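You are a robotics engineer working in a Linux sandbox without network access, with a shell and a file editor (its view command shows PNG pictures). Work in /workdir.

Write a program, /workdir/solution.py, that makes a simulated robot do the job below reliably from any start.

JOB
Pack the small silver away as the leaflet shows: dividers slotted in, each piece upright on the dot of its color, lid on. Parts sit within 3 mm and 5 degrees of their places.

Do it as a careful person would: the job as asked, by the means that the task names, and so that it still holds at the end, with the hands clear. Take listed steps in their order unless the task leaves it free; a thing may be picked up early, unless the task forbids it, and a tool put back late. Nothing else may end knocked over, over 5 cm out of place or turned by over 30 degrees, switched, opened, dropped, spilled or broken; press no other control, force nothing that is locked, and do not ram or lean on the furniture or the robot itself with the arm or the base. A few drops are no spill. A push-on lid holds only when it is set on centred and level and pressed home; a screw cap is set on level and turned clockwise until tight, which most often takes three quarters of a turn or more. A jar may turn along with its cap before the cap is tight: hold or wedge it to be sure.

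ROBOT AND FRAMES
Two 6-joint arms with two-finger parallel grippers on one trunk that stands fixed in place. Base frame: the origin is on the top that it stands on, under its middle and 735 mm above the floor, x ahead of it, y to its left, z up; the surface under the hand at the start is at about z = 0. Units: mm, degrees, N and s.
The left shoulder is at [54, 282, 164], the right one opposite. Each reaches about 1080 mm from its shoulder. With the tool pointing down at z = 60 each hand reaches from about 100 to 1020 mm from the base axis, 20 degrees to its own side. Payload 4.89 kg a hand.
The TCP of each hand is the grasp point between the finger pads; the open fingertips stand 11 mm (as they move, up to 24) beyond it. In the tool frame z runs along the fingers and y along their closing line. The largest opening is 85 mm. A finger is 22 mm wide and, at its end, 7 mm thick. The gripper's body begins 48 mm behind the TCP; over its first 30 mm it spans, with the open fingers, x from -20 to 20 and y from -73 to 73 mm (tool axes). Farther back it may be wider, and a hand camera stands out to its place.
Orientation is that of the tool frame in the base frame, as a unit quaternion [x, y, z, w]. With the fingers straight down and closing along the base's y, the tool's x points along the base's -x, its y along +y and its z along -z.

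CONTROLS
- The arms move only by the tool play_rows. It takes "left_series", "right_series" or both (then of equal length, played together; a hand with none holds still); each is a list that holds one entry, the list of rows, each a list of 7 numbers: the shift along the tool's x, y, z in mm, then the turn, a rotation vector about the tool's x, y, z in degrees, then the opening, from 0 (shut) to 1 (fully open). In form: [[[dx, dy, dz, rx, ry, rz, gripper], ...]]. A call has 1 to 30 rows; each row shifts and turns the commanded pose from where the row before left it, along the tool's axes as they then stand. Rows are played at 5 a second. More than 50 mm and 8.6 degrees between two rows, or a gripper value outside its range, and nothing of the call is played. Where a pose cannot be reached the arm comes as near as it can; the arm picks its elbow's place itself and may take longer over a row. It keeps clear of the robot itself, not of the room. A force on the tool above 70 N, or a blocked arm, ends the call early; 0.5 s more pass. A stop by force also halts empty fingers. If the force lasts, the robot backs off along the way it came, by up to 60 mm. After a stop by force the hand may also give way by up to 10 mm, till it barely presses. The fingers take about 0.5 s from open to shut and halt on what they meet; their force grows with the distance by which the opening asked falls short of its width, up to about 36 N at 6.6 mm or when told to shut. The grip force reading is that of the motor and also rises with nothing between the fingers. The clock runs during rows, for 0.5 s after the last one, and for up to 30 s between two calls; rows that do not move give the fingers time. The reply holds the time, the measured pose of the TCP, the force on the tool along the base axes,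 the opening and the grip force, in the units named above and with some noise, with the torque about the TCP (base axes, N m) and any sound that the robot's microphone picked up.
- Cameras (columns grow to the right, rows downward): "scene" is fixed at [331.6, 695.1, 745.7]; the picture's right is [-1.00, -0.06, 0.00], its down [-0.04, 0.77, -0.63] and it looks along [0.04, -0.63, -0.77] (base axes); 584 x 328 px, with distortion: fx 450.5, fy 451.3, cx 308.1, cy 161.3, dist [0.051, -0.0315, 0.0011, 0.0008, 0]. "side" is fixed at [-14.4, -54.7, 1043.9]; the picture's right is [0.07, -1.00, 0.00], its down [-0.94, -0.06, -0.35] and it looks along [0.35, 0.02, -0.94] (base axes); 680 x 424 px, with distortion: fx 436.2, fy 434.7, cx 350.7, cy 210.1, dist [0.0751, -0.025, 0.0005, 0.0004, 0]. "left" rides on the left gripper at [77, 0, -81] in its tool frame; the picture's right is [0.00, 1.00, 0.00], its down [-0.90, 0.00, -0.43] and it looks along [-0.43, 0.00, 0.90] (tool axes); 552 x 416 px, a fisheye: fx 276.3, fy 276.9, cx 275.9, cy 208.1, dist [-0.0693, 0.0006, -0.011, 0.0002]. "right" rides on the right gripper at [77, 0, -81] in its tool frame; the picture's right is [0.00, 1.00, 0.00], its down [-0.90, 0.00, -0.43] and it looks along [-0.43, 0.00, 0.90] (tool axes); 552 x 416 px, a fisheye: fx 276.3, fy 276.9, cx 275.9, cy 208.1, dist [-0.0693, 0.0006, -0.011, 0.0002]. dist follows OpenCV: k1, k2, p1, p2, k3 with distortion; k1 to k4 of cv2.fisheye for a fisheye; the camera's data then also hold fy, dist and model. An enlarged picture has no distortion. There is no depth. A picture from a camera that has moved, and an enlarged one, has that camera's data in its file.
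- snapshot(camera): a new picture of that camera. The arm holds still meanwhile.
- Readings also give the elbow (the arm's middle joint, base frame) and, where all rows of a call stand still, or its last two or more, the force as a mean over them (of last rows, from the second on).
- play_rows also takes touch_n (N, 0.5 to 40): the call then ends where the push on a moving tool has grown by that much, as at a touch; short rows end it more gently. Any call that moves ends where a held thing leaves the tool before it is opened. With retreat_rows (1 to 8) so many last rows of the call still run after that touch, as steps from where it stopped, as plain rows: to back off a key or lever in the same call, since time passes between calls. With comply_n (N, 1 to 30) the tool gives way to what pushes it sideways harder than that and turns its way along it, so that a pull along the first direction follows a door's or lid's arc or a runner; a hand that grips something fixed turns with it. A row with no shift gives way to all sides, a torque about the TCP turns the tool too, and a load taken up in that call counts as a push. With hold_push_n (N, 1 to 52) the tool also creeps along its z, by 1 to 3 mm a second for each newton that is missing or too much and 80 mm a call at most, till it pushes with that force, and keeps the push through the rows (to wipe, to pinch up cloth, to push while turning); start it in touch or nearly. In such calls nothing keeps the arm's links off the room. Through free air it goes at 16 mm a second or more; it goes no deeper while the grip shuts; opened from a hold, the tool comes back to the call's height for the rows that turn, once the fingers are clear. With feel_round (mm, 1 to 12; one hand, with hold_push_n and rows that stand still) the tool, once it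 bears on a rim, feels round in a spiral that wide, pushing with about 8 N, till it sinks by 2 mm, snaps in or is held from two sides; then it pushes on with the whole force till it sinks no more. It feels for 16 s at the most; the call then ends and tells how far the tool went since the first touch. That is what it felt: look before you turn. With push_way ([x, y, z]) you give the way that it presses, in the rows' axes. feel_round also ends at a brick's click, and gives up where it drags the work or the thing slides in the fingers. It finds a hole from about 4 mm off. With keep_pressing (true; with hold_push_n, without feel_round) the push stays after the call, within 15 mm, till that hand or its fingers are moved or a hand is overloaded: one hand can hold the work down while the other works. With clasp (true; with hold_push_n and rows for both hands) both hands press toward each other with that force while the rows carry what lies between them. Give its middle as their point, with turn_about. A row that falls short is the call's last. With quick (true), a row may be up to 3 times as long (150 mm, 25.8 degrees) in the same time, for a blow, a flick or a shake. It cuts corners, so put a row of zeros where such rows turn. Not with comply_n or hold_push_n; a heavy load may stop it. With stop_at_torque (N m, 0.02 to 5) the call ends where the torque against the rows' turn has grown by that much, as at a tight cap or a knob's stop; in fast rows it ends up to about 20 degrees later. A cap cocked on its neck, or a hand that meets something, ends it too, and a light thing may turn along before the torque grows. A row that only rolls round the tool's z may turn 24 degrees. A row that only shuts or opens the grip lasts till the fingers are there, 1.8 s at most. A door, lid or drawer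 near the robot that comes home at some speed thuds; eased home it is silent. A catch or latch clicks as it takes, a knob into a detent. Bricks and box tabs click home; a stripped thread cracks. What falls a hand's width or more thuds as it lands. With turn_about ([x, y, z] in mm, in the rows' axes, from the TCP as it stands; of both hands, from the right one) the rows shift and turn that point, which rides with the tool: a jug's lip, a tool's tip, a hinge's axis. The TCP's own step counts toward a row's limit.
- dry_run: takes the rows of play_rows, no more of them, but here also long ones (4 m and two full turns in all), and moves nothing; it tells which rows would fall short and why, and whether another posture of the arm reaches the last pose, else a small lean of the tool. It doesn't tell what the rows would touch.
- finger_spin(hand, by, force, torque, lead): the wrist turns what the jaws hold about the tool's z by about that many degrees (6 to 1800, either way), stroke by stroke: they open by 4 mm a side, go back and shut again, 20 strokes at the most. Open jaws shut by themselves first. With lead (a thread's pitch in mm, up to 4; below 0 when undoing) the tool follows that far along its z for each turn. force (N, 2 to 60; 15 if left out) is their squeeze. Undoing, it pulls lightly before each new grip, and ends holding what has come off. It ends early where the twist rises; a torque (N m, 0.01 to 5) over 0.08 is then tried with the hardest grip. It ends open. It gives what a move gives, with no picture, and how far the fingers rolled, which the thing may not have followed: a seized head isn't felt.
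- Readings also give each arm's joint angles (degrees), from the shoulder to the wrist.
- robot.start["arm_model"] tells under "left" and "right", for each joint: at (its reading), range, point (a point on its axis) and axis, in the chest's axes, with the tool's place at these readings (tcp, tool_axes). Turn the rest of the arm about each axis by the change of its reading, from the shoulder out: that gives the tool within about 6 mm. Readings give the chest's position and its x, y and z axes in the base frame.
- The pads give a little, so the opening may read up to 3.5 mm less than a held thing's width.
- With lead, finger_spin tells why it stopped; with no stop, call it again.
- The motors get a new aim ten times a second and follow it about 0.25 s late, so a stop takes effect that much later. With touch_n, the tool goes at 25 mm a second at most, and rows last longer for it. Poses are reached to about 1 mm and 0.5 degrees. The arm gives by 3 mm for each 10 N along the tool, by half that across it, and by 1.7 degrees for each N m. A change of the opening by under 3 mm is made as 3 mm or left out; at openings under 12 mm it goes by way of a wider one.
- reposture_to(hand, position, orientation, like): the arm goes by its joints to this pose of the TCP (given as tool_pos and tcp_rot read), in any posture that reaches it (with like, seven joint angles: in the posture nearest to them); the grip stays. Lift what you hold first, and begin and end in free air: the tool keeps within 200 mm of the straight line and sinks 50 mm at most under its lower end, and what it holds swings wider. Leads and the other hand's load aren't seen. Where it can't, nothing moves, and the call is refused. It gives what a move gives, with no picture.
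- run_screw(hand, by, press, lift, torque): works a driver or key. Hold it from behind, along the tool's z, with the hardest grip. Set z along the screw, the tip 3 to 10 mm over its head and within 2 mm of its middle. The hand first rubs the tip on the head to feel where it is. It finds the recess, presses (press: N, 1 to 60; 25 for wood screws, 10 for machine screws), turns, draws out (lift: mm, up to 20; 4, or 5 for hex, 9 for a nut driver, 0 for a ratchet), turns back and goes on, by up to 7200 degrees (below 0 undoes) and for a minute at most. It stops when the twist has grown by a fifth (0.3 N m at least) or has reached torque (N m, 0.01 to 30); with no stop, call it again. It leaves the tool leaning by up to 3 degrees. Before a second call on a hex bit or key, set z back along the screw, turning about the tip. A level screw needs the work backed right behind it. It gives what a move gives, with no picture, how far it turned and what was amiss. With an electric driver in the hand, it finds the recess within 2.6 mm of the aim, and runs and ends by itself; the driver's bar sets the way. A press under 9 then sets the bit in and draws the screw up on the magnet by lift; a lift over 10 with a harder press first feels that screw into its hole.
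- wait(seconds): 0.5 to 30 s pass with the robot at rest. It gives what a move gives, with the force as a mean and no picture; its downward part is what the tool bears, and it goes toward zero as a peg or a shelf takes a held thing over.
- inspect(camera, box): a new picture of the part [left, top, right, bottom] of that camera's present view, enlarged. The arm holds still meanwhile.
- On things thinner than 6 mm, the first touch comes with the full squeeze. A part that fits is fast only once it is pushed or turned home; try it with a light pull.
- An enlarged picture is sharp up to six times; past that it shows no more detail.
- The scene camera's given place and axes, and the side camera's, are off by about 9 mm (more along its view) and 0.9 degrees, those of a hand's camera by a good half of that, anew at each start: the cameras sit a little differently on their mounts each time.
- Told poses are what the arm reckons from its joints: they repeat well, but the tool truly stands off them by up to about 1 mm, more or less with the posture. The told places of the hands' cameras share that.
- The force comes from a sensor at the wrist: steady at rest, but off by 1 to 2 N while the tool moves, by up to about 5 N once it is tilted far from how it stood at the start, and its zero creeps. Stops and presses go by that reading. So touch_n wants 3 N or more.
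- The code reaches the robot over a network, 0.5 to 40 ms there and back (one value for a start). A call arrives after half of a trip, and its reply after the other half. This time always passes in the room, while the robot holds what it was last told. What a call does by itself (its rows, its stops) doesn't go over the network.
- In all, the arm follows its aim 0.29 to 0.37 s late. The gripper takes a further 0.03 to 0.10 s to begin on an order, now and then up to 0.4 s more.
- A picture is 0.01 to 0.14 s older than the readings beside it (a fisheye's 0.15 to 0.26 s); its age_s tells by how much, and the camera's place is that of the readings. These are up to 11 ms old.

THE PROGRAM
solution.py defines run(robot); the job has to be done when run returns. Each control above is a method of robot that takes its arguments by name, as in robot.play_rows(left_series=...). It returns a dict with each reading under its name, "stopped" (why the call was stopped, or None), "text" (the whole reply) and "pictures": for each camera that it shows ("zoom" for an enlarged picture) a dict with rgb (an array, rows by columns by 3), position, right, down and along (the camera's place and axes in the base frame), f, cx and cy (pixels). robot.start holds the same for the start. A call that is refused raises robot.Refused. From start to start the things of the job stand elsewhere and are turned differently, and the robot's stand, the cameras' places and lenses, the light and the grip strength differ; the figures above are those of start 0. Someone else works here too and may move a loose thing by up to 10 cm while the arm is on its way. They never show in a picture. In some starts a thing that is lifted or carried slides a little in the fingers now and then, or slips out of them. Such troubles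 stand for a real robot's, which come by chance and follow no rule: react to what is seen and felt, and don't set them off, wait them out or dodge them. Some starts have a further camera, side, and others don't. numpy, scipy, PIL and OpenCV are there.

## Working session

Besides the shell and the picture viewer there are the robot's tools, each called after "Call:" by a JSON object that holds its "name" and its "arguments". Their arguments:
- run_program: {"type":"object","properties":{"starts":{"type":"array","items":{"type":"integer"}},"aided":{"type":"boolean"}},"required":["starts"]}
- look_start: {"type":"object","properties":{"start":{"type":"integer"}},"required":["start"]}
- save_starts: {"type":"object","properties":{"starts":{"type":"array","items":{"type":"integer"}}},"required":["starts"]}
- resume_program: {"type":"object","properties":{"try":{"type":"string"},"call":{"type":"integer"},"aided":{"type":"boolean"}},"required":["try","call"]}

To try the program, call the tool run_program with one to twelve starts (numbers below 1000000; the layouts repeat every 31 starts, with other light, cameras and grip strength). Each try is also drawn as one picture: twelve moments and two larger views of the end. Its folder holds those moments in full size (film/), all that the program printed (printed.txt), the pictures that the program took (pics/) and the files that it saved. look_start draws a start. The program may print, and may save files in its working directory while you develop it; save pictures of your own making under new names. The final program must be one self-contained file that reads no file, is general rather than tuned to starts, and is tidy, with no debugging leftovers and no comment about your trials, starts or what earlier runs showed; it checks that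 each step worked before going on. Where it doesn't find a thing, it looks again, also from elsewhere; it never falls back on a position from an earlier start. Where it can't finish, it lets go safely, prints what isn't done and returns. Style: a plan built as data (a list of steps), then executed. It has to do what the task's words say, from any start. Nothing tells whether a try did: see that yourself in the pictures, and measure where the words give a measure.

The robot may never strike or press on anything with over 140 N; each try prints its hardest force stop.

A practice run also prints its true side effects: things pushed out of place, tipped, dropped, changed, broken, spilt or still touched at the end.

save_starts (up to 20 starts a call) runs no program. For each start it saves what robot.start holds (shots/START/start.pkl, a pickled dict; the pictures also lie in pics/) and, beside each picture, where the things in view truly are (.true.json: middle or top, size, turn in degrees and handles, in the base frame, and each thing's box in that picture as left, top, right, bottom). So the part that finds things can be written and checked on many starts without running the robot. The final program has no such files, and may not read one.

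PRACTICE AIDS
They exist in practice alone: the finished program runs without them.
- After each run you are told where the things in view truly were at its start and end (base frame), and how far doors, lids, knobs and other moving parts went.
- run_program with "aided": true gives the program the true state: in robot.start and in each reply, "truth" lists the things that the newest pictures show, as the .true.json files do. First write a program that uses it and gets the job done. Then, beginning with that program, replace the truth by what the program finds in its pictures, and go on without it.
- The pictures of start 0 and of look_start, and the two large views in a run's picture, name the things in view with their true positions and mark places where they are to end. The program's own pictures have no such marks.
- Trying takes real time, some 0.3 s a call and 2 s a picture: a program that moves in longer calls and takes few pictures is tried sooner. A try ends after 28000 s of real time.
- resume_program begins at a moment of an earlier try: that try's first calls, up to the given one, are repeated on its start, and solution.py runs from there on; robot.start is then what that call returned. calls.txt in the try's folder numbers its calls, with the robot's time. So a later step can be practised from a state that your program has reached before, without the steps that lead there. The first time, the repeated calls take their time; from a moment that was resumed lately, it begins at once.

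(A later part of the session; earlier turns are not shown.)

```bash
cd /workdir && cat src/25_shape.py src/30_cam.py src/40_rig.py
```

```text
# ---------------------------------------------------------------- shapes and clearances

FULL_OPENING = 85.0
PARKED = np.array([-160.0, -12.0, 112.0, 100.0, 90.0, 0.0])


def fingertip(opening):
    """How far the fingertips stand beyond the TCP."""
    return 24.3 - 57.15 * (0.996 - np.sqrt(1 - (opening / 114.3 - 0.087) ** 2))


def beads(a, b, radius, gap=1.0):
    """Balls (x, y, z, radius) in a row from a to b."""
    count = int(np.ceil(np.linalg.norm(np.subtract(b, a)) / (gap * radius))) + 1
    return np.c_[np.linspace(a, b, count), np.full(count, radius)]


def hand_balls(opening):
    """The gripper with its camera as balls in the tool frame."""
    tip, pad = fingertip(opening), opening / 2
    knee = 69 + 4 * opening / FULL_OPENING
    balls = [beads((0, 0, -120), (0, 0, -220), 40, 0.7), beads((0, -18, -78), (0, 18, -78), 25),
             beads((0, -12, -60), (0, 12, -60), 15), beads((45, 0, -122), (70, 0, -108), 9, 1.5),
             [(81, 0, -98, 20)]]
    for side in (-1, 1):
        balls += [beads((-43, 8 * side, -88), (-43, 8 * side, -112), 14, 1.7)]
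        for x in (-8, 0, 8):
            balls += [beads((x, side * (pad + 3.5), tip - 3.2), (x, side * (pad + 3.5), tip - 34), 3.7, 2.1)]
        for x in (-5, 5):
            heel = (1.3 * x, side * (pad + 25), tip - 50)
            balls += [beads((x, side * (pad + 8), tip - 11), (x, side * (pad + 8), tip - 36), 5.5, 1.6),
                      beads((1.3 * x, side * (pad + 6), tip - 45), heel, 8, 1.4),
                      beads(heel, (1.6 * x, side * (knee - 8), -76), 9, 1.6)]
    return np.concatenate(balls)


def arm_rods(hand, joints):
    """The arm's links as rods (ends, ends, radius), from the foot to the wrist."""
    shoulder, elbow, wrist, knuckle, aside, tool = skeleton(hand, joints)
    bend = wrist + WRIST_ASIDE * aside
    return [(shoulder - 100 * UP, shoulder + 15 * UP, 62), (shoulder + 38 * aside, shoulder + 158 * aside, 60),
            (shoulder + 138 * aside, elbow + 138 * aside, 50), (elbow + 27 * aside, elbow + 147 * aside, 57),
            (elbow + 7 * aside, wrist + 7 * aside, 40), (wrist - 13 * aside, wrist + 127 * aside, 41),
            (bend + 0.1 * (bend - knuckle), knuckle, 41),
            (knuckle - 25 * tool[:, :3, 2], knuckle + 40 * tool[:, :3, 2], 41)]


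def rod_balls(rods, count):
    share = np.linspace(0, 1, count)[None, :, None]
    centres = np.concatenate([a[:, None] + share * (b - a)[:, None] for a, b, _ in rods], 1)
    return centres, np.repeat([radius for _, _, radius in rods], count)


@dataclass
class Rod:
    a: np.ndarray
    b: np.ndarray
    radius: float

    def distance(self, points):
        along = np.subtract(self.b, self.a)
        offset = points - self.a
        share = np.clip((offset * along).sum(-1) / ((along * along).sum(-1) + 1e-9), 0, 1)
        return np.linalg.norm(offset - share[..., None] * along, axis=-1) - self.radius


@dataclass
class Block:
    pose: np.ndarray
    size: tuple

    def distance(self, points):
        beyond = np.abs(apply(inverse(self.pose), points)) - np.divide(self.size, 2)
        return np.linalg.norm(np.maximum(beyond, 0), axis=-1) + np.minimum(beyond.max(-1), 0)


@dataclass
class Drum:
    pose: np.ndarray
    radius: float
    height: float

    def distance(self, points):
        local = apply(inverse(self.pose), points)
        out = np.hypot(local[..., 0], local[..., 1]) - self.radius
        over = np.abs(local[..., 2] - self.height / 2) - self.height / 2
        return np.hypot(np.maximum(out, 0), np.maximum(over, 0)) + np.minimum(np.maximum(out, over), 0)


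TRUNK = [Drum(pose_of(), 51, 66), Block(pose_of((-18, 0, 84)), (190, 50, 38)),
         Rod(np.array([0.0, 0.0, 100.0]), np.array([-240.0, 0.0, 1000.0]), 19)]
TRUNK += [Drum(pose_of(ARM_FOOT[hand]), 76, 40) for hand in HANDS]
TRUNK_BALLS = np.concatenate([beads((-90, 0, 84), (55, 0, 84), 30), [(0, 0, 30, 52)], beads(TRUNK[2].a, TRUNK[2].b, 21)]
                             + [[(*ARM_FOOT[hand], 76)] for hand in HANDS])


def placed(pose, balls):
    return np.c_[apply(pose, balls[:, :3]), balls[:, 3]]


def other_than(hand):
    return HANDS[1 - HANDS.index(hand)]


def balls_at(poses, balls):
    return np.einsum("nij,kj->nki", poses[:, :3, :3], balls[:, :3]) + poses[:, None, :3, 3]


def gap_to(solids, centres, radii):
    """For each row of balls, the least gap to any of the solids."""
    gap = np.full(len(centres), 999.0)
    for solid in solids:
        gap = np.minimum(gap, (solid.distance(centres) - radii).min(1))
    return gap


def own_gap(hand, joints, other_joints):
    """Room left beyond what the robot insists on between this arm and the rest of itself."""
    rods = arm_rods(hand, joints)
    own = [Rod(a[:, None], b[:, None], radius) for a, b, radius in rods]
    other = [Rod(a[0], b[0], radius) for a, b, radius in arm_rods(other_than(hand), other_joints)]
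    grip = balls_at(tool_poses(hand, joints), HAND_HULL), HAND_HULL[:, 3]
    wrist, links = rod_balls(rods[5:], 4), rod_balls(rods[2:5], 9)
    return np.min([gap_to(other + own[:3] + own[4:5], *grip) - 22, gap_to(TRUNK[2:3], *grip) - 10,
                   gap_to(other + own[:2] + TRUNK[2:3], *wrist) - 16, gap_to(other + TRUNK[2:3], *links) - 20], 0)


HAND_HULL = np.concatenate(
    [beads((0, 0, -120), (0, 0, -220), 41), [(81, 0, -98, 20), (-43, 0, -92, 18), (0, 0, -75, 30)]]
    + [beads((0, 47 * side, 4), (0, 51 * side, -25), 11) for side in (-1, 1)]
    + [beads((0, 62 * side, -40), (0, 58 * side, -76), 16) for side in (-1, 1)])


# ---------------------------------------------------------------- cameras

NOMINAL_MOUNT = pose_of((77, 0, -81), rot_y(-25.5) @ rot_z(90))


@dataclass
class Lens:
    focal: np.ndarray
    centre: np.ndarray
    fisheye: np.ndarray = None

    @staticmethod
    def of(picture):
        return Lens(np.array([picture["f"], picture.get("fy", picture["f"])]),
                    np.array([picture["cx"], picture["cy"]]),
                    picture["dist"] if picture.get("model") == "fisheye" else None)

    def bent(self, angle):
        return angle * np.polyval([*self.fisheye[::-1], 1], angle ** 2)

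    def pixels(self, local):
        """Pixels of points given in the camera's axes; what it can't see lands far outside."""
        if self.fisheye is None:
            flat = local[..., :2] / np.maximum(local[..., 2:], 1e-3)
        else:
            off = np.hypot(local[..., :1], local[..., 1:2]) + 1e-9
            angle = np.arctan2(off, local[..., 2:])
            flat = local[..., :2] / off * np.where(angle < 1.08, self.bent(angle), 9)
        return np.clip(self.centre + self.focal * flat, -9000, 9000)

    def rays(self, pixels):
        flat = (np.asarray(pixels, float) - self.centre) / self.focal
        if self.fisheye is None:
            return unit(np.concatenate([flat, np.ones_like(flat[..., :1])], -1))
        off = np.linalg.norm(flat, axis=-1, keepdims=True) + 1e-9
        angles = np.linspace(0, 1.25, 500)
        angle = np.interp(off, self.bent(angles), angles)
        return np.concatenate([flat / off * np.sin(angle), np.cos(angle)], -1)


def sample(image, pixels):
    """The image's values at an array of pixels with at least two axes before the last."""
    grid = np.asarray(pixels, np.float32)
    flat = grid.reshape(len(grid), -1, 2)
    values = cv2.remap(image, flat[..., 0], flat[..., 1], cv2.INTER_LINEAR, borderMode=cv2.BORDER_CONSTANT)
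    return values.reshape(grid.shape[:-1] + image.shape[2:])


class View:
    """A picture from a hand's camera with the camera's pose. `in_the_way` holds the robot's parts as balls."""

    def __init__(self, picture, hand, tool, correction, balance, in_the_way):
        self.hand, self.lens = hand, Lens.of(picture)
        self.rgb = (picture["rgb"] * balance).astype(np.float32)
        axes = Rotation.from_matrix(np.array([picture["right"], picture["down"], picture["along"]]).T).as_matrix()
        self.tool = pose_of(tool[:3, 3], axes @ NOMINAL_MOUNT[:3, :3].T)
        self.correct(correction)
        self.open_view = self.free_pixels(in_the_way)

    def correct(self, correction):
        self.correction = correction
        self.pose = nudged(self.tool @ NOMINAL_MOUNT, correction)
        self.eye, self.to_camera = self.pose[:3, 3], inverse(self.pose)

    def free_pixels(self, balls):
        """1 where neither the robot itself nor the lens's rim is in the way."""
        height, width = self.rgb.shape[:2]
        columns, rows = np.meshgrid(np.arange(1.5, width, 4), np.arange(1.5, height, 4))
        rays = self.lens.rays(np.dstack([columns, rows]))
        centres = apply(self.to_camera, balls[:, :3])
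        ranges = np.linalg.norm(centres, axis=1)
        far = ranges > balls[:, 3] + 25
        limit = np.sqrt(1 - ((balls[far, 3] + 2.5) / ranges[far]) ** 2)
        free = (rays @ unit(centres[far]).T < limit).all(-1) & (rays[..., 2] > 0.49)
        free = cv2.resize(free.astype(np.float32), (width, height), interpolation=cv2.INTER_LINEAR)
        free[[0, -1]] = free[:, [0, -1]] = 0
        return free

    def pixels(self, points):
        return self.lens.pixels(apply(self.to_camera, points))

    def rays(self, pixels):
        return self.lens.rays(pixels) @ self.pose[:3, :3].T

    def on_level(self, pixels, z):
        rays = self.rays(pixels)
        return self.eye + rays * (z - self.eye[2]) / np.minimum(rays[..., 2:], -1e-3)

    def scale(self, point):
        """Pixels for each mm at this point."""
        return self.lens.focal[0] / np.linalg.norm(point - self.eye)

    def sees(self, points):
        return sample(self.open_view, self.pixels(points)[None])[0] > 0.99

    def colours(self, points):
        return sample(self.rgb, self.pixels(points)[None])[0]


@dataclass
class Chart:
    """A level grid of places on which pictures are laid out as seen from straight above."""
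    low: tuple
    high: tuple
    step: float

    def places(self, z):
        x, y = np.meshgrid(*[np.arange(a, b, self.step) for a, b in zip(self.low, self.high)])
        return np.dstack([x, y, np.full_like(x, z, dtype=float)])

    def place(self, column, row, z):
        return np.array([self.low[0] + column * self.step, self.low[1] + row * self.step, z])

    def lay_out(self, view, z, image=None):
        pixels = view.pixels(self.places(z))
        return sample(view.rgb if image is None else image, pixels), sample(view.open_view, pixels) > 0.99


# ---------------------------------------------------------------- fitting outlines to pictures

@dataclass
class Edges:
    """Points on a thing's edges, a direction along each edge, and a direction across it.

    The picture's colour, weighed by `tint`, falls in the direction `out`; without a tint any change counts."""
    points: np.ndarray
    along: np.ndarray
    out: np.ndarray
    tint: np.ndarray

    @staticmethod
    def of(points, along, out, tint=(0, 0, 0)):
        return Edges(*[np.broadcast_to(np.asarray(v, float), np.shape(points)) for v in (points, along, out, tint)])

    @staticmethod
    def join(parts):
        return Edges(*[np.concatenate(column) for column in zip(*[vars(part).values() for part in parts])])

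    def only(self, keep):
        return Edges(*[column[keep] for column in vars(self).values()])


BRIGHT = np.ones(3) / 3


def circle_edges(centre, radius, tint, count=36):
    angles = np.arange(count) * 2 * np.pi / count
    out = np.c_[np.cos(angles), np.sin(angles), np.zeros(count)]
    return Edges.of(np.add(centre, radius * out), np.cross(UP, out), out, tint)


def line_edges(a, b, out, tint=(0, 0, 0), spacing=4.0):
    count = max(2, int(np.linalg.norm(np.subtract(b, a)) / spacing))
    return Edges.of(np.linspace(a, b, 2 * count + 1)[1::2], unit(np.subtract(b, a)), out, tint)


@dataclass
class Sighting:
    """Where a view shows edge points of a thing: a pixel and a normal for each."""
    view: View
    edges: Edges
    pixels: np.ndarray
    normals: np.ndarray
    scale: np.ndarray
    sought: int

    def misses(self, pose):
        """How far the points lie off the edges that were seen, in mm, with the thing at this pose."""
        return ((self.view.pixels(apply(pose, self.edges.points)) - self.pixels) * self.normals).sum(1) / self.scale


def seek_edges(view, pose, edges, reach, least=0.07):
    """Looks up to `reach` mm to either side of each edge point for the edge in the picture."""
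    points = apply(pose, edges.points)
    pixels = view.pixels(points)
    along = unit(view.pixels(points + edges.along @ pose[:3, :3].T) - pixels)
    normals = along[:, ::-1] * (1, -1)
    normals *= np.sign(((view.pixels(points + edges.out @ pose[:3, :3].T) - pixels) * normals).sum(1))[:, None]
    scale = view.lens.focal[0] / np.linalg.norm(points - view.eye, axis=1)
    span = int(np.ceil(reach * np.median(scale))) + 4
    steps = np.arange(-span, span + 1.0)
    across = pixels[:, None] + steps[:, None] * normals[:, None]
    shown = (sample(view.open_view, across[:, [span - 3, span, span + 3]]) > 0.99).all(1)
    width = np.clip(0.5 * np.median(scale), 1, 3)
    strip = np.mean([sample(view.rgb, across + k * width * along[:, None]) for k in (-1, -0.5, 0, 0.5, 1)], 0)
    fall = -3 * ndimage.gaussian_filter1d(strip, 1.1, axis=1, order=1, mode="nearest")
    tinted = np.abs(edges.tint).sum(1, keepdims=True) > 0
    score = np.where(tinted, np.einsum("nsc,nc->ns", fall, edges.tint), np.linalg.norm(fall, axis=2) / 1.7)
    score = score / (strip.mean((1, 2))[:, None] + 15) * (sample(view.open_view, across) > 0.99)
    best = 1 + (score * (1 - 0.5 * (steps / span) ** 2))[:, 1:-1].argmax(1)
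    before, peak, after = (score[np.arange(len(best)), best + k] for k in (-1, 0, 1))
    offset = steps[best] + np.clip((after - before) / (2 * (2 * peak - before - after) + 1e-9), -0.5, 0.5)
    keep = shown & (peak > least) & (peak >= np.maximum(before, after)) & (np.abs(offset) < span - 2)
    found = pixels + offset[:, None] * normals
    return Sighting(view, edges.only(keep), found[keep], normals[keep], scale[keep], int(shown.sum()))


def fit_pose(views, pose, edges_for, slack, reaches, axes=None):
    """Moves the pose till the thing's edges meet those in the views; also gives the share of edges that do.

    `slack` tells how freely the pose may go along and about the axes (its own if left out), 0 for not at all."""
    slack = np.asarray(slack, float)
    free = slack > 0
    step = np.zeros(6)
    frame = pose if axes is None else pose_of(pose[:3, 3], axes)
    offset = inverse(frame) @ pose
    for reach in reaches:
        now = nudged(frame, step) @ offset
        sightings = [seek_edges(view, now, edges_for(view, now), reach) for view in views]

        def misses(values):
            step[free] = values
            trial = nudged(frame, step) @ offset
            return np.concatenate([s.misses(trial) for s in sightings] + [0.3 * values / slack[free]])

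        step[free] = least_squares(misses, step[free].copy(), loss="cauchy", f_scale=max(0.15, reach / 5),
                                   x_scale=slack[free], max_nfev=25).x
    now = nudged(frame, step) @ offset
    met = sum((np.abs(s.misses(now)) < np.maximum(0.45, 0.9 / s.scale)).sum() for s in sightings)
    return now, met / max(20, sum(s.sought for s in sightings))


# ---------------------------------------------------------------- driving the robot

POSTURE = (1, 1)
READY = np.array([0.0, -12.0, 104.0, 92.0, 90.0, 0.0])
NO_LOAD = np.zeros((0, 4))


def line(a, b, stride=30.0, swing=6.0):
    """Poses on the straight way from a (left out) to b."""
    distance, angle = apart(a, b)
    count = int(max(1, np.ceil(distance / stride), np.ceil(angle / swing)))
    return [between(a, b, (k + 1) / count) for k in range(count)]


def joint_steps(hand, corners, stride, swing):
    """Joint angles along straight legs between the corners, the first one included."""
    steps = [corners[:1]]
    for a, b in zip(corners, corners[1:]):
        probe = tool_poses(hand, np.linspace(a, b, 9))
        distance, angle = np.max([apart(p, q) for p, q in zip(probe, probe[1:])], 0) * 8
        count = int(np.ceil(max(distance / stride, angle / swing, np.abs(b - a).max() / swing, 1)))
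        steps.append(np.linspace(a, b, count + 1)[1:])
    return np.concatenate(steps)


class Arm:
    """One arm: its readings, the pose it was last sent to, and its camera."""

    def __init__(self, robot, hand):
        self.robot, self.hand, self.reading = robot, hand, robot.start
        self.lens = Lens.of(robot.start["pictures"][hand])
        self.frame = np.array(robot.start["pictures"][hand]["rgb"].shape[1::-1])
        self.correction, self.balance, self.other = np.zeros(6), np.ones(3), None
        self.aim, self.jaw, self.settled, self.dropped = self.pose, 1.0, True, False
        self.outlook = View(robot.start["pictures"][hand], hand, self.pose, self.correction, self.balance,
                            placed(self.pose, hand_balls(FULL_OPENING))).open_view

    def read(self, name):
        return np.array(self.reading[f"{self.hand}_{name}"], float)

    @property
    def pose(self):
        return pose_of(self.read("tool_pos"), Rotation.from_quat(self.read("tcp_rot")).as_matrix())

    @property
    def joints(self):
        return np.delete(self.read("joint angles"), 2)

    @property
    def opening(self):
        return float(self.read("opening"))

    @property
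    def mount(self):
        return nudged(NOMINAL_MOUNT, self.correction)

    def series(self, poses):
        steps = [inverse(a) @ b for a, b in zip([self.aim, *poses], poses)]
        return {f"{self.hand}_series": [[[*s[:3, 3].tolist(), *turn_of(s[:3, :3]).tolist(), self.jaw] for s in steps]]}

    def can_follow(self, poses):
        """Asks the robot whether it would get through these poses."""
        poses = poses[::-1][::int(np.ceil(len(poses) / 30))][::-1]
        try:
            return "fall short" not in self.robot.dry_run(**self.series(poses))["text"]
        except self.robot.Refused:
            return False

    def play(self, poses, **options):
        """Goes through the poses. Gives True if a touch that was asked for ended the move."""
        self.settled = False
        for first in range(0, len(poses), 30):
            part = poses[first:first + 30]
            self.reading = self.robot.play_rows(**self.series(part), **options)
            why = self.reading["stopped"]
            self.aim = self.pose if why or "hold_push_n" in options else part[-1]
            if why and "as was asked" in why:
                return True
            if why:
                self.dropped = "left the" in why or "slipped" in why
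                raise Trouble(f"the {self.hand} arm was {why}")
        return False

    def slide(self, pose, stride=30.0, **options):
        return self.play(line(self.aim, pose, stride), **options)

    def settle(self):
        """Lets the arm come to rest in free air and takes its pose from the readings."""
        if not self.settled:
            self.reading = self.robot.wait(seconds=0.5)
            self.aim, self.settled = self.pose, True

    def go_exactly(self, pose):
        for attempt in range(3):
            self.settle()
            distance, angle = apart(self.aim, pose)
            if distance < 0.3 and angle < 0.15:
                return
            if distance > 6 and attempt > 0:
                raise Trouble(f"the {self.hand} arm does not get to its pose")
            self.slide(pose)
        self.settle()

    def set_jaw(self, opening):
        """The opening for the moves to come."""
        self.jaw = float(np.clip(opening / FULL_OPENING, 0, 1))

    def grip(self, opening):
        self.set_jaw(opening)
        self.play([self.aim] * 2)
        return self.opening

    def view_of(self, picture):
        links = [beads(a[0], b[0], radius + 6) for arm in (self, self.other)
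                 for a, b, radius in arm_rods(arm.hand, arm.joints)]
        parts = np.concatenate([placed(self.pose, hand_balls(self.opening)), TRUNK_BALLS, *links])
        return View(picture, self.hand, self.pose, self.correction, self.balance, parts)

    def snapshot(self):
        self.settle()
        return self.view_of(self.robot.snapshot(camera=self.hand)["pictures"][self.hand])

    def close_up(self, points):
        """An enlarged picture that takes in these points as far as the camera sees them."""
        self.settle()
        local = apply(inverse(self.pose @ self.mount), points)
        offsets = np.clip(self.lens.pixels(local), 0, self.frame) - self.lens.centre
        low, high = offsets.min(0) - 2, offsets.max(0) + 2
        shrink = min(1, 0.92 * self.lens.focal[0] / np.linalg.norm(np.maximum(np.abs(low), np.abs(high))))
        low, high = (np.clip(self.lens.centre + shrink * corner, 0, self.frame) for corner in (low, high))
        if (high - low).min() < 12:
            return self.snapshot()
        box = [int(v) for v in (*low, *high)]
        return self.view_of(self.robot.inspect(camera=self.hand, box=box)["pictures"]["zoom"])


def ball_points(centre, radius):
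    """Points all round a ball."""
    ways = np.array([way for way in itertools.product((-1, 0, 1), repeat=3) if any(way)])
    return np.add(centre, radius * unit(ways))


def room_gap(hand, joints, balls, solids):
    """The least gap between the solids and the arm with these balls at its tool, for rows of joint angles."""
    links = rod_balls(arm_rods(hand, joints)[4:], 5)
    return np.minimum(gap_to(solids, balls_at(tool_poses(hand, joints), balls), balls[:, 3]),
                      gap_to(solids, *links) - 5)


def find_way(hand, start, goal, other_joints, balls, solids, seed=0):
    """Corners of a way through free air, in joint angles: straight, or by way of one or two higher poses."""
    def gaps(joints):
        return np.c_[own_gap(hand, joints, other_joints), room_gap(hand, joints, balls, solids)]

    needed = np.minimum(gaps(np.array([start, goal])).min(0) - 1, (0, 4))

    def is_free(a, b):
        return bool((gaps(joint_steps(hand, np.array([a, b]), 14, 5)) >= needed).all())

    if seed == 0 and is_free(start, goal):
        return np.array([start, goal])
    random = np.random.default_rng(seed)
    shares = random.uniform(-0.1, 1.1, (400, 1)) + random.normal(0, 0.15, (400, 6))
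    poses = tool_poses(hand, start + np.clip(shares, -0.1, 1.1) * (goal - start))
    spread = np.linspace(0.15, 1, 400)[:, None]
    poses[:, :3, 3] += spread * (random.normal(0, 110, (400, 3)) * (1, 1, 0.5) + (40, 0, 130))
    stops = solve_joints(hand, poses, POSTURE)
    stops = stops[~np.isnan(stops).any(1) & (np.abs(stops[:, 4] - 90) < 75)]
    stops = np.r_[stops[(gaps(stops) >= needed).all(1)][:80], [READY]]
    from_start, to_goal = [], []
    for stop in stops:
        early, late = is_free(start, stop), is_free(stop, goal)
        if early and late:
            return np.array([start, stop, goal])
        for a, b in [(stop, b) for b in to_goal[-4:] if early] + [(a, stop) for a in from_start[-4:] if late]:
            if is_free(a, b):
                return np.array([start, a, b, goal])
        from_start += [stop] * early
        to_goal += [stop] * late
    return None
```

```bash
cd /workdir && cat src/50_box.py src/55_models.py src/57_find.py
```

```text
# ---------------------------------------------------------------- the box
# Its frame lies in the middle of its floor, with y along its length.

MAT_Z, FLOOR_Z, RIM_HEIGHT, BOX_INSIDE, DOT_RADIUS = 8.0, 20.0, 25.4, (116.0, 290.0), 20.0
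FLOOR_COLOUR = np.array([200, 190, 165])
DOTS = np.array([(60.0 * i, 58.0 * j, 0.0) for j in range(-2, 3) for i in (-0.5, 0.5)])
DOT_EDGES = Edges.join([circle_edges(dot, DOT_RADIUS, -BRIGHT) for dot in DOTS])
TABLE = Chart((-110, -640), (640, 560), 2.0)


def rectangle_edges(half_x, half_y, z, tint=(0, 0, 0), spacing=4.0):
    return Edges.join(
        [line_edges((s * half_x, 5 - half_y, z), (s * half_x, half_y - 5, z), (s, 0, 0), tint, spacing) for s in (-1, 1)]
        + [line_edges((5 - half_x, s * half_y, z), (half_x - 5, s * half_y, z), (0, s, 0), tint, spacing) for s in (-1, 1)])


RIM_EDGES = rectangle_edges(BOX_INSIDE[0] / 2, BOX_INSIDE[1] / 2, RIM_HEIGHT, -BRIGHT)


def stencil(chart, yaw, reach):
    """The x and y of a square patch of the chart in the frame of a thing turned by yaw."""
    ticks = np.arange(-int(reach / chart.step), int(reach / chart.step) + 1) * chart.step
    return np.moveaxis(np.dstack(np.meshgrid(ticks, ticks)) @ rot_z(yaw)[:2, :2], 2, 0)


def correlate(image, kernel):
    return cv2.filter2D(image.astype(np.float32), -1, kernel.astype(np.float32), borderType=cv2.BORDER_CONSTANT)


def spot_box(view):
    """The box's rough pose by the pattern of its dots, or None."""
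    colours, shown = TABLE.lay_out(view, FLOOR_Z)
    pale = np.log(colours.min(2) + 10)
    pale = np.clip(pale - cv2.GaussianBlur(pale, (0, 0), 20 / TABLE.step), -0.25, 0.25) * shown
    best = (0.55, None)
    for yaw in range(-88, 92, 4):
        x, y = stencil(TABLE, yaw, 150)
        inside = (np.abs(x) < 52) & (np.abs(y) < 139)
        floor = np.min([np.hypot(x - dot[0], y - dot[1]) for dot in DOTS], 0) > DOT_RADIUS
        kernel = (floor - floor[inside].mean()) * inside
        score = correlate(pale, kernel) / np.sqrt((correlate(pale ** 2, inside) + 10) * (kernel ** 2).sum())
        row, column = np.unravel_index(score.argmax(), score.shape)
        if score[row, column] > best[0]:
            best = (score[row, column], pose_of(TABLE.place(column, row, FLOOR_Z), rot_z(yaw)))
    return best[1]


def calibrate(views, box):
    """Finds how the camera truly sits on its hand, and the box's pose, from views of the dots."""
    sightings = []
    for view in views:
        seen, share = fit_pose([view], box, lambda *_: DOT_EDGES, (12, 12, 12, 1, 1, 2), (9, 9, 9, 5, 3, 1.5))
        if share > 0.5:
            sightings.append(seek_edges(view, seen, DOT_EDGES, 1.2))
    if len(sightings) < 4:
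        raise Trouble("too few views show the dots")

    def box_at(values):
        return nudged(box, [*values[6:9], 0, 0, values[9]])

    def misses(values):
        for sighting in sightings:
            sighting.view.correct(values[:6].copy())
        height = box_at(values)[2, 3] - FLOOR_Z
        return np.concatenate([0.1 * s.misses(box_at(values)) for s in sightings] + [values[:3] / 100, [0.3 * height]])

    fit = least_squares(misses, np.r_[views[0].correction, np.zeros(4)], loss="soft_l1", f_scale=0.1)
    if 10 * np.median(np.abs(fit.fun)) > 0.45:
        raise Trouble("the views of the dots do not agree")
    return fit.x[:6], box_at(fit.x)


def read_dots(view, box):
    """The floor's colour, and for each dot the kind of piece that belongs on it."""
    def colour(places):
        return np.median(view.colours(apply(box, places)), 0)

    floor = colour([(0, y, 0) for y in range(-120, 121, 8)])
    kinds = []
    for dot in DOTS:
        red, green, blue = colour(dot + circle_edges((0, 0, 0), 8, BRIGHT).points) / floor
        kinds.append("pepper pot" if red > 1.6 * green else "salt cellar" if blue > 1.6 * green else "cup")
    return floor, kinds


# ---------------------------------------------------------------- the things
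# A thing's frame lies at its middle, with z up when it stands as it should.

GOLD, RED, BLUE, GREEN = np.array([(0.2, 0.4, -1), (0.7, -1, 0), (-0.5, -0.5, 1), (-1, 0.9, 0)])
PLAIN = np.zeros(3)


def tinge(rgb, tint):
    return (rgb @ tint / (rgb.mean(-1) + 15)).astype(np.float32)


def paint(rgb, tint):
    """From 0 to 1, how surely these colours have the tint."""
    return np.clip((tinge(rgb, tint) - 0.08) / 0.2, 0, 1)


def thinned(edges, eye):
    """Leaves out the points that this eye sees close beside earlier ones."""
    rays = unit(eye - edges.points)
    crowded = cdist(rays, rays) * np.linalg.norm(eye - edges.points, axis=1) < 1.9
    keep = np.zeros(len(rays), bool)
    for k, near in enumerate(crowded):
        keep[k] = not (near & keep).any()
    return edges.only(keep)


@dataclass
class Grasp:
    """The tool's pose in the thing's frame, and the width between the pads."""
    tool: np.ndarray
    width: float

    @staticmethod
    def at(contact, depth, width, yaw, slant):
        axes = rot_z(yaw) @ rot_y(slant) @ DOWN
        return Grasp(pose_of(contact + (depth - fingertip(width)) * axes[:, 2], axes), width)


class Turned:
    """A round piece: a profile of (radius, height), a painted band, and rings where its look changes.

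    A ring is (radius, height, outward and upward part of the way in which the tint falls, tint)."""
    TIP_HEIGHT = 35
    symmetries = np.array([pose_of(axes=rot_z(yaw)) for yaw in range(0, 360, 15)])

    def __init__(self, profile, tint, band, rings, grip_height):
        profile = np.array(profile, float)
        self.tint, self.radius, self.height = tint, *profile.max(0)
        self.profile, self.band = profile - (0, self.height / 2), np.subtract(band, self.height / 2)
        self.rings = Edges.join([self.ring(*ring) for ring in rings])
        stretches = [np.linspace(a, b, 2 + int(np.linalg.norm(b - a) / 2.5))
                     for a, b in zip(self.profile, self.profile[1:])]
        section = np.concatenate([np.c_[s, np.tile(unit(s[-1] - s[0])[::-1] * (1, -1), (len(s), 1))] for s in stretches])
        radius, z, outward, upward = (column[:, None, None] for column in section.T)
        around = np.array([heading(angle) for angle in range(0, 361, 8)])
        self.skin = np.concatenate([radius * around + z * UP, outward * around + upward * UP], 2)
        self.balls = np.concatenate([beads(*[(self.radius - 4) * way + s * (self.height / 2 - 4) * UP for s in (-1, 1)], 5, 3)
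                                     for way in around[::5]])
        self.grasps = []
        for slant in sorted(range(-150, 151, 15), key=abs):
            z = grip_height - self.height / 2 - (9 if abs(slant) > 125 else 0)
            depth = grip_height - self.TIP_HEIGHT if abs(slant) < 20 else 8 if abs(slant) < 125 else 6
            self.grasps.append(Grasp.at(z * UP, depth, 2 * self.radius_at(z), 0, slant))

    def ring(self, radius, z, outward, upward, tint):
        edges = circle_edges((0, 0, z - self.height / 2), radius, tint, 45)
        return Edges.of(edges.points, edges.along, unit(outward * edges.out + upward * UP), tint)

    def radius_at(self, z):
        return np.interp(z, self.profile[1:-1, 1], self.profile[1:-1, 0], left=0, right=0)

    def solids(self, pose):
        return [Drum(nudged(pose, (0, 0, -self.height / 2, 0, 0, 0)), self.radius, self.height)]

    def edges(self, eye):
        """The edges that show from this eye, which is given in the thing's frame."""
        facing = ((eye - self.skin[..., :3]) * self.skin[..., 3:]).sum(2)
        found = []
        for skin, level in ((self.skin, facing), (self.skin.swapaxes(0, 1), facing.T)):
            crossed = level[1:] * level[:-1] < 0
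            share = (level[:-1][crossed] / (level[:-1] - level[1:])[crossed])[:, None]
            found.append(skin[:-1][crossed] * (1 - share) + skin[1:][crossed] * share)
        points, normals = np.split(np.concatenate(found), 2, 1)
        painted = (points[:, 2:] >= self.band[0]) & (points[:, 2:] <= self.band[1])
        outline = Edges.of(points, unit(np.cross(normals, eye - points)), unit(normals), painted * self.tint)
        edges = Edges.join([self.rings, outline])
        sight = edges.points[:, None] + np.arange(1.0, 62, 1.5)[:, None] * unit(eye - edges.points)[:, None]
        clear = np.hypot(sight[..., 0], sight[..., 1]) > self.radius_at(sight[..., 2]) - 0.25
        return thinned(edges.only(clear.all(1)), eye)

    def lowest(self, axes):
        """How far the thing reaches below its middle when it is turned like this."""
        return np.max(self.profile[:, 0] * np.hypot(axes[2, 0], axes[2, 1]) - self.profile[:, 1] * axes[2, 2])


class Slab:
    """A flat-sided thing with its length along x."""
    symmetries = np.array([np.eye(4), pose_of(axes=rot_z(180))])

    def __init__(self, size, tint, crease, grasps, notches=()):
        self.size, self.height, self.tint, self.grasps = np.array(size, float), size[2], tint, grasps
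        self.radius, self.crease = np.linalg.norm(self.size) / 2, crease
        self.sides, balls, axes = [], [], np.eye(3)
        for (i, j), a, b in itertools.product(((2, 1), (2, 0), (0, 1)), (1, -1), (1, -1)):
            first, second, along = a * axes[i], b * axes[j], axes[3 - i - j]
            middle, length = (first + second) * self.size / 2, self.size @ along
            half = along * max(length / 2 - 2, 0.5)
            edges = line_edges(middle - half, middle + half, first + second, tint, max(2.5, length / 40))
            plain = [all(abs(x - notch) > 6 for notch in notches) for x in edges.points[:, 0]]
            self.sides.append((first, second, edges.only(np.array(plain))))
            balls.append(beads(middle - half, middle + half, 2, 10))
        self.balls = np.concatenate(balls)

    def solids(self, pose):
        return [Block(pose, self.size)]

    def edges(self, eye):
        creases, outline = [], []
        for first, second, edges in self.sides:
            shown = [(eye - edges.points[0]) @ face > 0 for face in (first, second)]
            if shown[0] != shown[1]:
                outline.append(edges)
            elif shown[0] and first[2] > 0:
                creases.append(Edges.of(edges.points, edges.along, second - first, self.crease))
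        return thinned(Edges.join(creases + outline), eye)

    def lowest(self, axes):
        return np.abs(axes[2]) @ self.size / 2


class Lid(Slab):
    KNOB_RADIUS, KNOB_HEIGHT = 12.0, 24.0
    symmetries = np.eye(4)[None]

    def __init__(self, size):
        self.knob = (size[2] / 2 + self.KNOB_HEIGHT) * UP
        super().__init__(size, RED, PLAIN, [Grasp.at(self.knob - 5 * UP, 13, 2 * self.KNOB_RADIUS, yaw, 0) for yaw in (90, -90)])

    def solids(self, pose):
        return super().solids(pose) + [Drum(pose @ pose_of(self.height / 2 * UP), self.KNOB_RADIUS, self.KNOB_HEIGHT)]


def divider(length, grip_places, notches):
    grasps = [Grasp.at(np.array([x, 0, 5]), 9, 3, 0, 0) for x in grip_places]
    return Slab((length, 3, 30), BRIGHT, BRIGHT, grasps, notches)


MODELS = {
    "long divider": divider(288, [0], (-87, -29, 29, 87)),
    "short divider": divider(114, [-18, 18], [0]),
    "cup": Turned([(0, 0), (18, 0), (18, 2.2), (8, 6), (3.6, 10), (5.2, 15.5), (3.4, 20.5), (5, 22.5), (11, 26),
                   (14.8, 30), (17, 35), (18.3, 42), (19, 50), (19, 56), (0, 56)], GOLD, (99, 99),
                  [(18, 56, 1, 0, GOLD), (19, 56, 1, 1, PLAIN), (18, 2.2, 1, 1, PLAIN)], 50),
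    "pepper pot": Turned([(0, 0), (19, 0), (19, 3), (16.3, 6), (15, 41.5), (16, 42), (16, 45.5), (13.6, 51), (9, 54.4),
                          (4, 55.8), (0, 56)], RED, (6.5, 41),
                         [(16.3, 6, 0.3, -1, RED), (16, 42, -0.3, 1, RED), (19, 3, 1, 1, PLAIN)], 43),
    "salt cellar": Turned([(0, 0), (18, 0), (18, 2.5), (9, 8), (11, 12), (19, 17), (20, 19), (20, 26), (19.5, 26.2),
                           (19.5, 47), (0, 47)], BLUE, (26.1, 47.5),
                          [(17, 47, 1, 0, PLAIN), (20, 26, 0.3, -1, BLUE), (18, 2.5, 1, 1, PLAIN)], 40),
    "lid": Lid((306, 132, 64)),
}
PIECES, DIVIDERS = ("cup", "pepper pot", "salt cellar"), ("long divider", "short divider")


def clear_sight(eye, points, solids):
    """Which points no solid hides from the eye; only the first stretch of each sight line is tested."""
    sight = points[:, None] + np.arange(3.0, 150, 2.5)[:, None] * unit(eye - points)[:, None]
    return gap_to(solids, sight, 0) > 0


def fit_model(model, views, pose, slack, reaches, solids=(), axes=None, tinted=True):
    near = [solid for solid in solids if solid.distance(pose[:3, 3]) < model.radius + 70]

    def edges_for(view, now):
        edges = model.edges(apply(inverse(now), view.eye))
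        edges.tint = edges.tint * tinted
        return edges.only(clear_sight(view.eye, apply(now, edges.points), near))

    return fit_pose(views, pose, edges_for, slack, reaches, axes)


# ---------------------------------------------------------------- finding things on the table

class Patch:
    """The surroundings of a place as one view shows them, with their edges brought out."""
    STEP, REACH = 0.7, 130

    def __init__(self, view, centre, tint):
        self.eye, self.range, self.ray = view.eye, np.linalg.norm(centre - view.eye), unit(centre - view.eye)
        self.axes = tipping(self.ray)[:, :2]
        ticks = np.arange(-self.REACH, self.REACH + 1) * self.STEP
        pixels = view.pixels(centre + np.dstack(np.meshgrid(ticks, ticks)) @ self.axes.T)
        rgb = sample(cv2.GaussianBlur(view.rgb, (0, 0), max(0.4, 0.35 * view.scale(centre))), pixels)
        self.shown = cv2.erode((sample(view.open_view, pixels) > 0.99).astype(np.float32), np.ones((5, 5)))
        xx, xy, yy = edge_moments(rgb)
        self.grain = self.blurred(np.dstack([xx - yy, 2 * xy]) / (xx + yy + 0.003)[..., None])
        self.slope = self.blurred(-4 * np.dstack(gradient(paint(rgb, tint))))

    def blurred(self, image):
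        return cv2.GaussianBlur(image * self.shown[..., None], (0, 0), 0.9 / self.STEP).reshape(-1, 2)

    def cells(self, points):
        offsets = points - self.eye
        return (offsets @ self.axes) * self.range / (offsets @ self.ray)[..., None] / self.STEP

    def support(self, pose, edges, shifts):
        """How well the picture bears out these edges of a thing, for each shift of its pose."""
        points = apply(pose, edges.points)
        cells = self.cells(points)
        normals = unit(self.cells(points + edges.along @ pose[:3, :3].T) - cells)[:, ::-1] * (1, -1)
        normals *= np.sign(((self.cells(points + edges.out @ pose[:3, :3].T) - cells) * normals).sum(1))[:, None]
        moves = self.cells(pose[:3, 3] + shifts) - self.cells(pose[:3, 3])
        row = (1, 2 * self.REACH + 1)
        where = ((np.round(cells) + self.REACH) @ row).astype(int) + (np.round(moves) @ row).astype(int)[:, None]
        doubled = np.c_[normals[:, 0] ** 2 - normals[:, 1] ** 2, 2 * normals.prod(1)]
        tinted = edges.tint.any(1)
        return (np.tensordot(self.grain.take(where, 0, mode="clip"), doubled, 2)
                + np.tensordot(self.slope.take(where[:, tinted], 0, mode="clip"), normals[tinted], 2)
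                - 0.12 * self.shown.take(where, mode="clip") @ (1 + 3 * tinted)) / 100


def gradient(image):
    return [cv2.Sobel(image, cv2.CV_32F, *order, scale=1 / 8) for order in ((1, 0), (0, 1))]


def edge_moments(rgb):
    dx, dy = gradient(np.log(rgb + 15))
    return (dx * dx).sum(2), (dx * dy).sum(2), (dy * dy).sum(2)


@functools.lru_cache(maxsize=None)
def usual_edges(model, slant, distance):
    return model.edges(distance * rot_y(slant) @ UP)


def attitudes(*tilts):
    return [rot_z(yaw) @ rot_y(tilt) for tilt, step in tilts for yaw in range(0, 360, step)]


RESTING = attitudes((0, 360), (17, 45), (90, 10))
TUMBLED = RESTING + attitudes((32, 20), (48, 15), (62, 15), (76, 15), (105, 15), (125, 20), (150, 30), (180, 360))


def search_pose(model, views, near, levels, turns=RESTING, reach=24):
    """Tries a piece in these attitudes round a place, on supports of these heights; gives (score, pose)."""
    patches = [Patch(view, np.array([*near[:2], np.mean(levels) + 25]), model.tint) for view in views]
    ticks = np.arange(-reach, reach + 1, 2.0)
    shifts = np.array([(x, y, 0) for x in ticks for y in ticks if np.hypot(x, y) <= reach])
    best = (-np.inf, None)
    for axes, level in itertools.product(turns, levels):
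        pose = pose_of((*near[:2], level + model.lowest(axes)), axes)
        scores = 0
        for patch in patches:
            eye = apply(inverse(pose), patch.eye)
            edges = usual_edges(model, 4 * round(angle_between(eye, UP) / 4), 40 * round(patch.range / 40))
            facing = nudged(pose, (0, 0, 0, 0, 0, np.degrees(np.arctan2(eye[1], eye[0]))))
            scores = scores + patch.support(facing, edges, shifts) / len(patches)
        if scores.max() > best[0]:
            best = (scores.max(), shifted(pose, shifts[scores.argmax()]))
    return best


def blend(views, z, feature):
    """A feature of the pictures laid out on the table at this height, and where it is known; steep views count most."""
    total, weights, places = 0, 0, TABLE.places(z)
    for view in views:
        pixels = view.pixels(places)
        weight = (sample(view.open_view, pixels) > 0.99) * unit(view.eye - places)[..., 2] ** 8
        total, weights = total + weight * sample(feature(view), pixels), weights + weight
    return (total / (weights + 1e-6)).astype(np.float32), weights > 0.03


def busyness(view):
    """High where edges of several directions meet."""
    xx, xy, yy = edge_moments(cv2.GaussianBlur(view.rgb, (0, 0), 1.0))
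    weight = cv2.erode(view.open_view, np.ones((5, 5))) / (xx + yy + 0.006)
    xx, xy, yy = (cv2.GaussianBlur(v * weight, (0, 0), 7) for v in (xx, xy, yy))
    return xx + yy - np.hypot(xx - yy, 2 * xy)


def peaks(score, least, spacing):
    """Rows and columns of the local maxima, the highest first."""
    tops = np.argwhere((score > least) & (score == ndimage.maximum_filter(score, int(2 * spacing / TABLE.step))))
    return tops[np.argsort(-score[tuple(tops.T)])]


def best_views(views, place, count):
    """The steepest views that show a place."""
    showing = [view for view in views if view.sees(ball_points(place, 25)).mean() > 0.75]
    return sorted(showing, key=lambda view: unit(place - view.eye)[2])[:count]


def hunches(kind, views):
    """Places where a piece of this kind may be, by its paint or, for a lying cup, by its many edges."""
    z = {"cup": 58, "pepper pot": 26, "salt cellar": 42}[kind]
    painted, known = blend(views, z, lambda view: paint(view.rgb, MODELS[kind].tint))
    tops = list(peaks(cv2.GaussianBlur(painted * known, (0, 0), 8 / TABLE.step), 0.05, 22))
    if kind == "cup":
        tops += list(peaks(np.multiply(*blend(views, 24, busyness)), 0.17, 22))
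    return [TABLE.place(column, row, 30) for row, column in tops]


def either_side(image, offset, axis):
    return np.maximum(np.roll(image, offset, axis), np.roll(image, -offset, axis))


def spot_oblongs(level, known, z, size, yaws, contrast):
    """The rectangles of this size that stand out from a chart on all sides, as (score, pose), the clearest first."""
    level = np.where(known, level, level[known].mean()).astype(np.float32)
    length, width = (2 * int(side / TABLE.step / 2) + 1 for side in size)
    side = int(np.hypot(*level.shape))
    best, turn = np.full(level.shape, -np.inf), np.zeros(level.shape)
    for yaw in yaws:
        warp = cv2.getRotationMatrix2D((level.shape[1] / 2, level.shape[0] / 2), float(yaw), 1)
        warp[:, 2] += (side - np.array(level.shape[::-1])) / 2
        turned = cv2.warpAffine(level, warp, (side, side), borderMode=cv2.BORDER_REPLICATE)

        flanks = either_side(cv2.blur(turned, (5, 3)), width // 2 + 3, 0)
        ridge = np.clip((cv2.blur(turned, (5, width)) - flanks) / contrast, 0, 1)
        weakest = cv2.erode(cv2.blur(ridge, (7, 1)), np.ones((1, length - 8)))
        score = (cv2.blur(ridge, (length, 1)) + weakest - either_side(ridge, length // 2 + 4, 1)) / 2
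        score = cv2.warpAffine(score, warp, level.shape[::-1], flags=cv2.WARP_INVERSE_MAP | cv2.INTER_LINEAR) * known
        best, turn = np.maximum(best, score), np.where(score > best, yaw, turn)
    return [(best[row, column], pose_of(TABLE.place(column, row, z), rot_z(turn[row, column])))
            for row, column in peaks(best, 0.25, 20)]


def lightness(view):
    return np.log(view.rgb[..., :2].mean(2) + 15)


def spot_mat(views):
    """The green mat as a block."""
    green = np.multiply(*blend(views, MAT_Z, lambda view: tinge(view.rgb, GREEN))) > 0.17
    green = ndimage.binary_opening(green, iterations=3)
    labels, count = ndimage.label(green)
    wide = np.isin(labels, [k + 1 for k in range(count) if (labels == k + 1).sum() * TABLE.step ** 2 > 4000])
    if not wide.any():
        raise Trouble("the mat is not in sight")
    middle, size, yaw = cv2.minAreaRect(TABLE.places(0)[wide][:, :2].astype(np.float32))
    return Block(pose_of((*middle, 0), rot_z(yaw)), (size[0] + 6, size[1] + 6, 2 * MAT_Z))


def spot_leaflet(views, box):
    """The leaflet that leans on its stand behind the box, as solids."""
    def whiteness(view):
        return np.clip((view.rgb.min(2) / (view.rgb.max(2) + 5) - 0.6) / 0.1, 0, 1)

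    beyond = TABLE.places(0) - box[:3, 3]
    white = np.multiply(*blend(views, 15, whiteness)) * (beyond[..., 0] > 100) * (np.abs(beyond[..., 1]) < 400)
    depth, width = int(30 / TABLE.step), int(420 / TABLE.step)
    sheet = cv2.blur(white, (depth, width))
    score = sheet - np.roll(sheet, depth, 1) - 0.3 * either_side(cv2.blur(white, (depth, 9)), width // 2 + 5, 0)
    row, column = np.unravel_index(score.argmax(), score.shape)
    if score[row, column] < 0.15:
        raise Trouble("the leaflet is not in sight")
    foot = pose_of(TABLE.place(column, row, 0) - (17, 0, 0))
    return [Block(foot @ pose_of(axes=rot_y(26)) @ pose_of((25, 0, 140)), (50, 430, 330)),
            Block(foot @ pose_of((140, 0, 75)), (150, 430, 150))]
```

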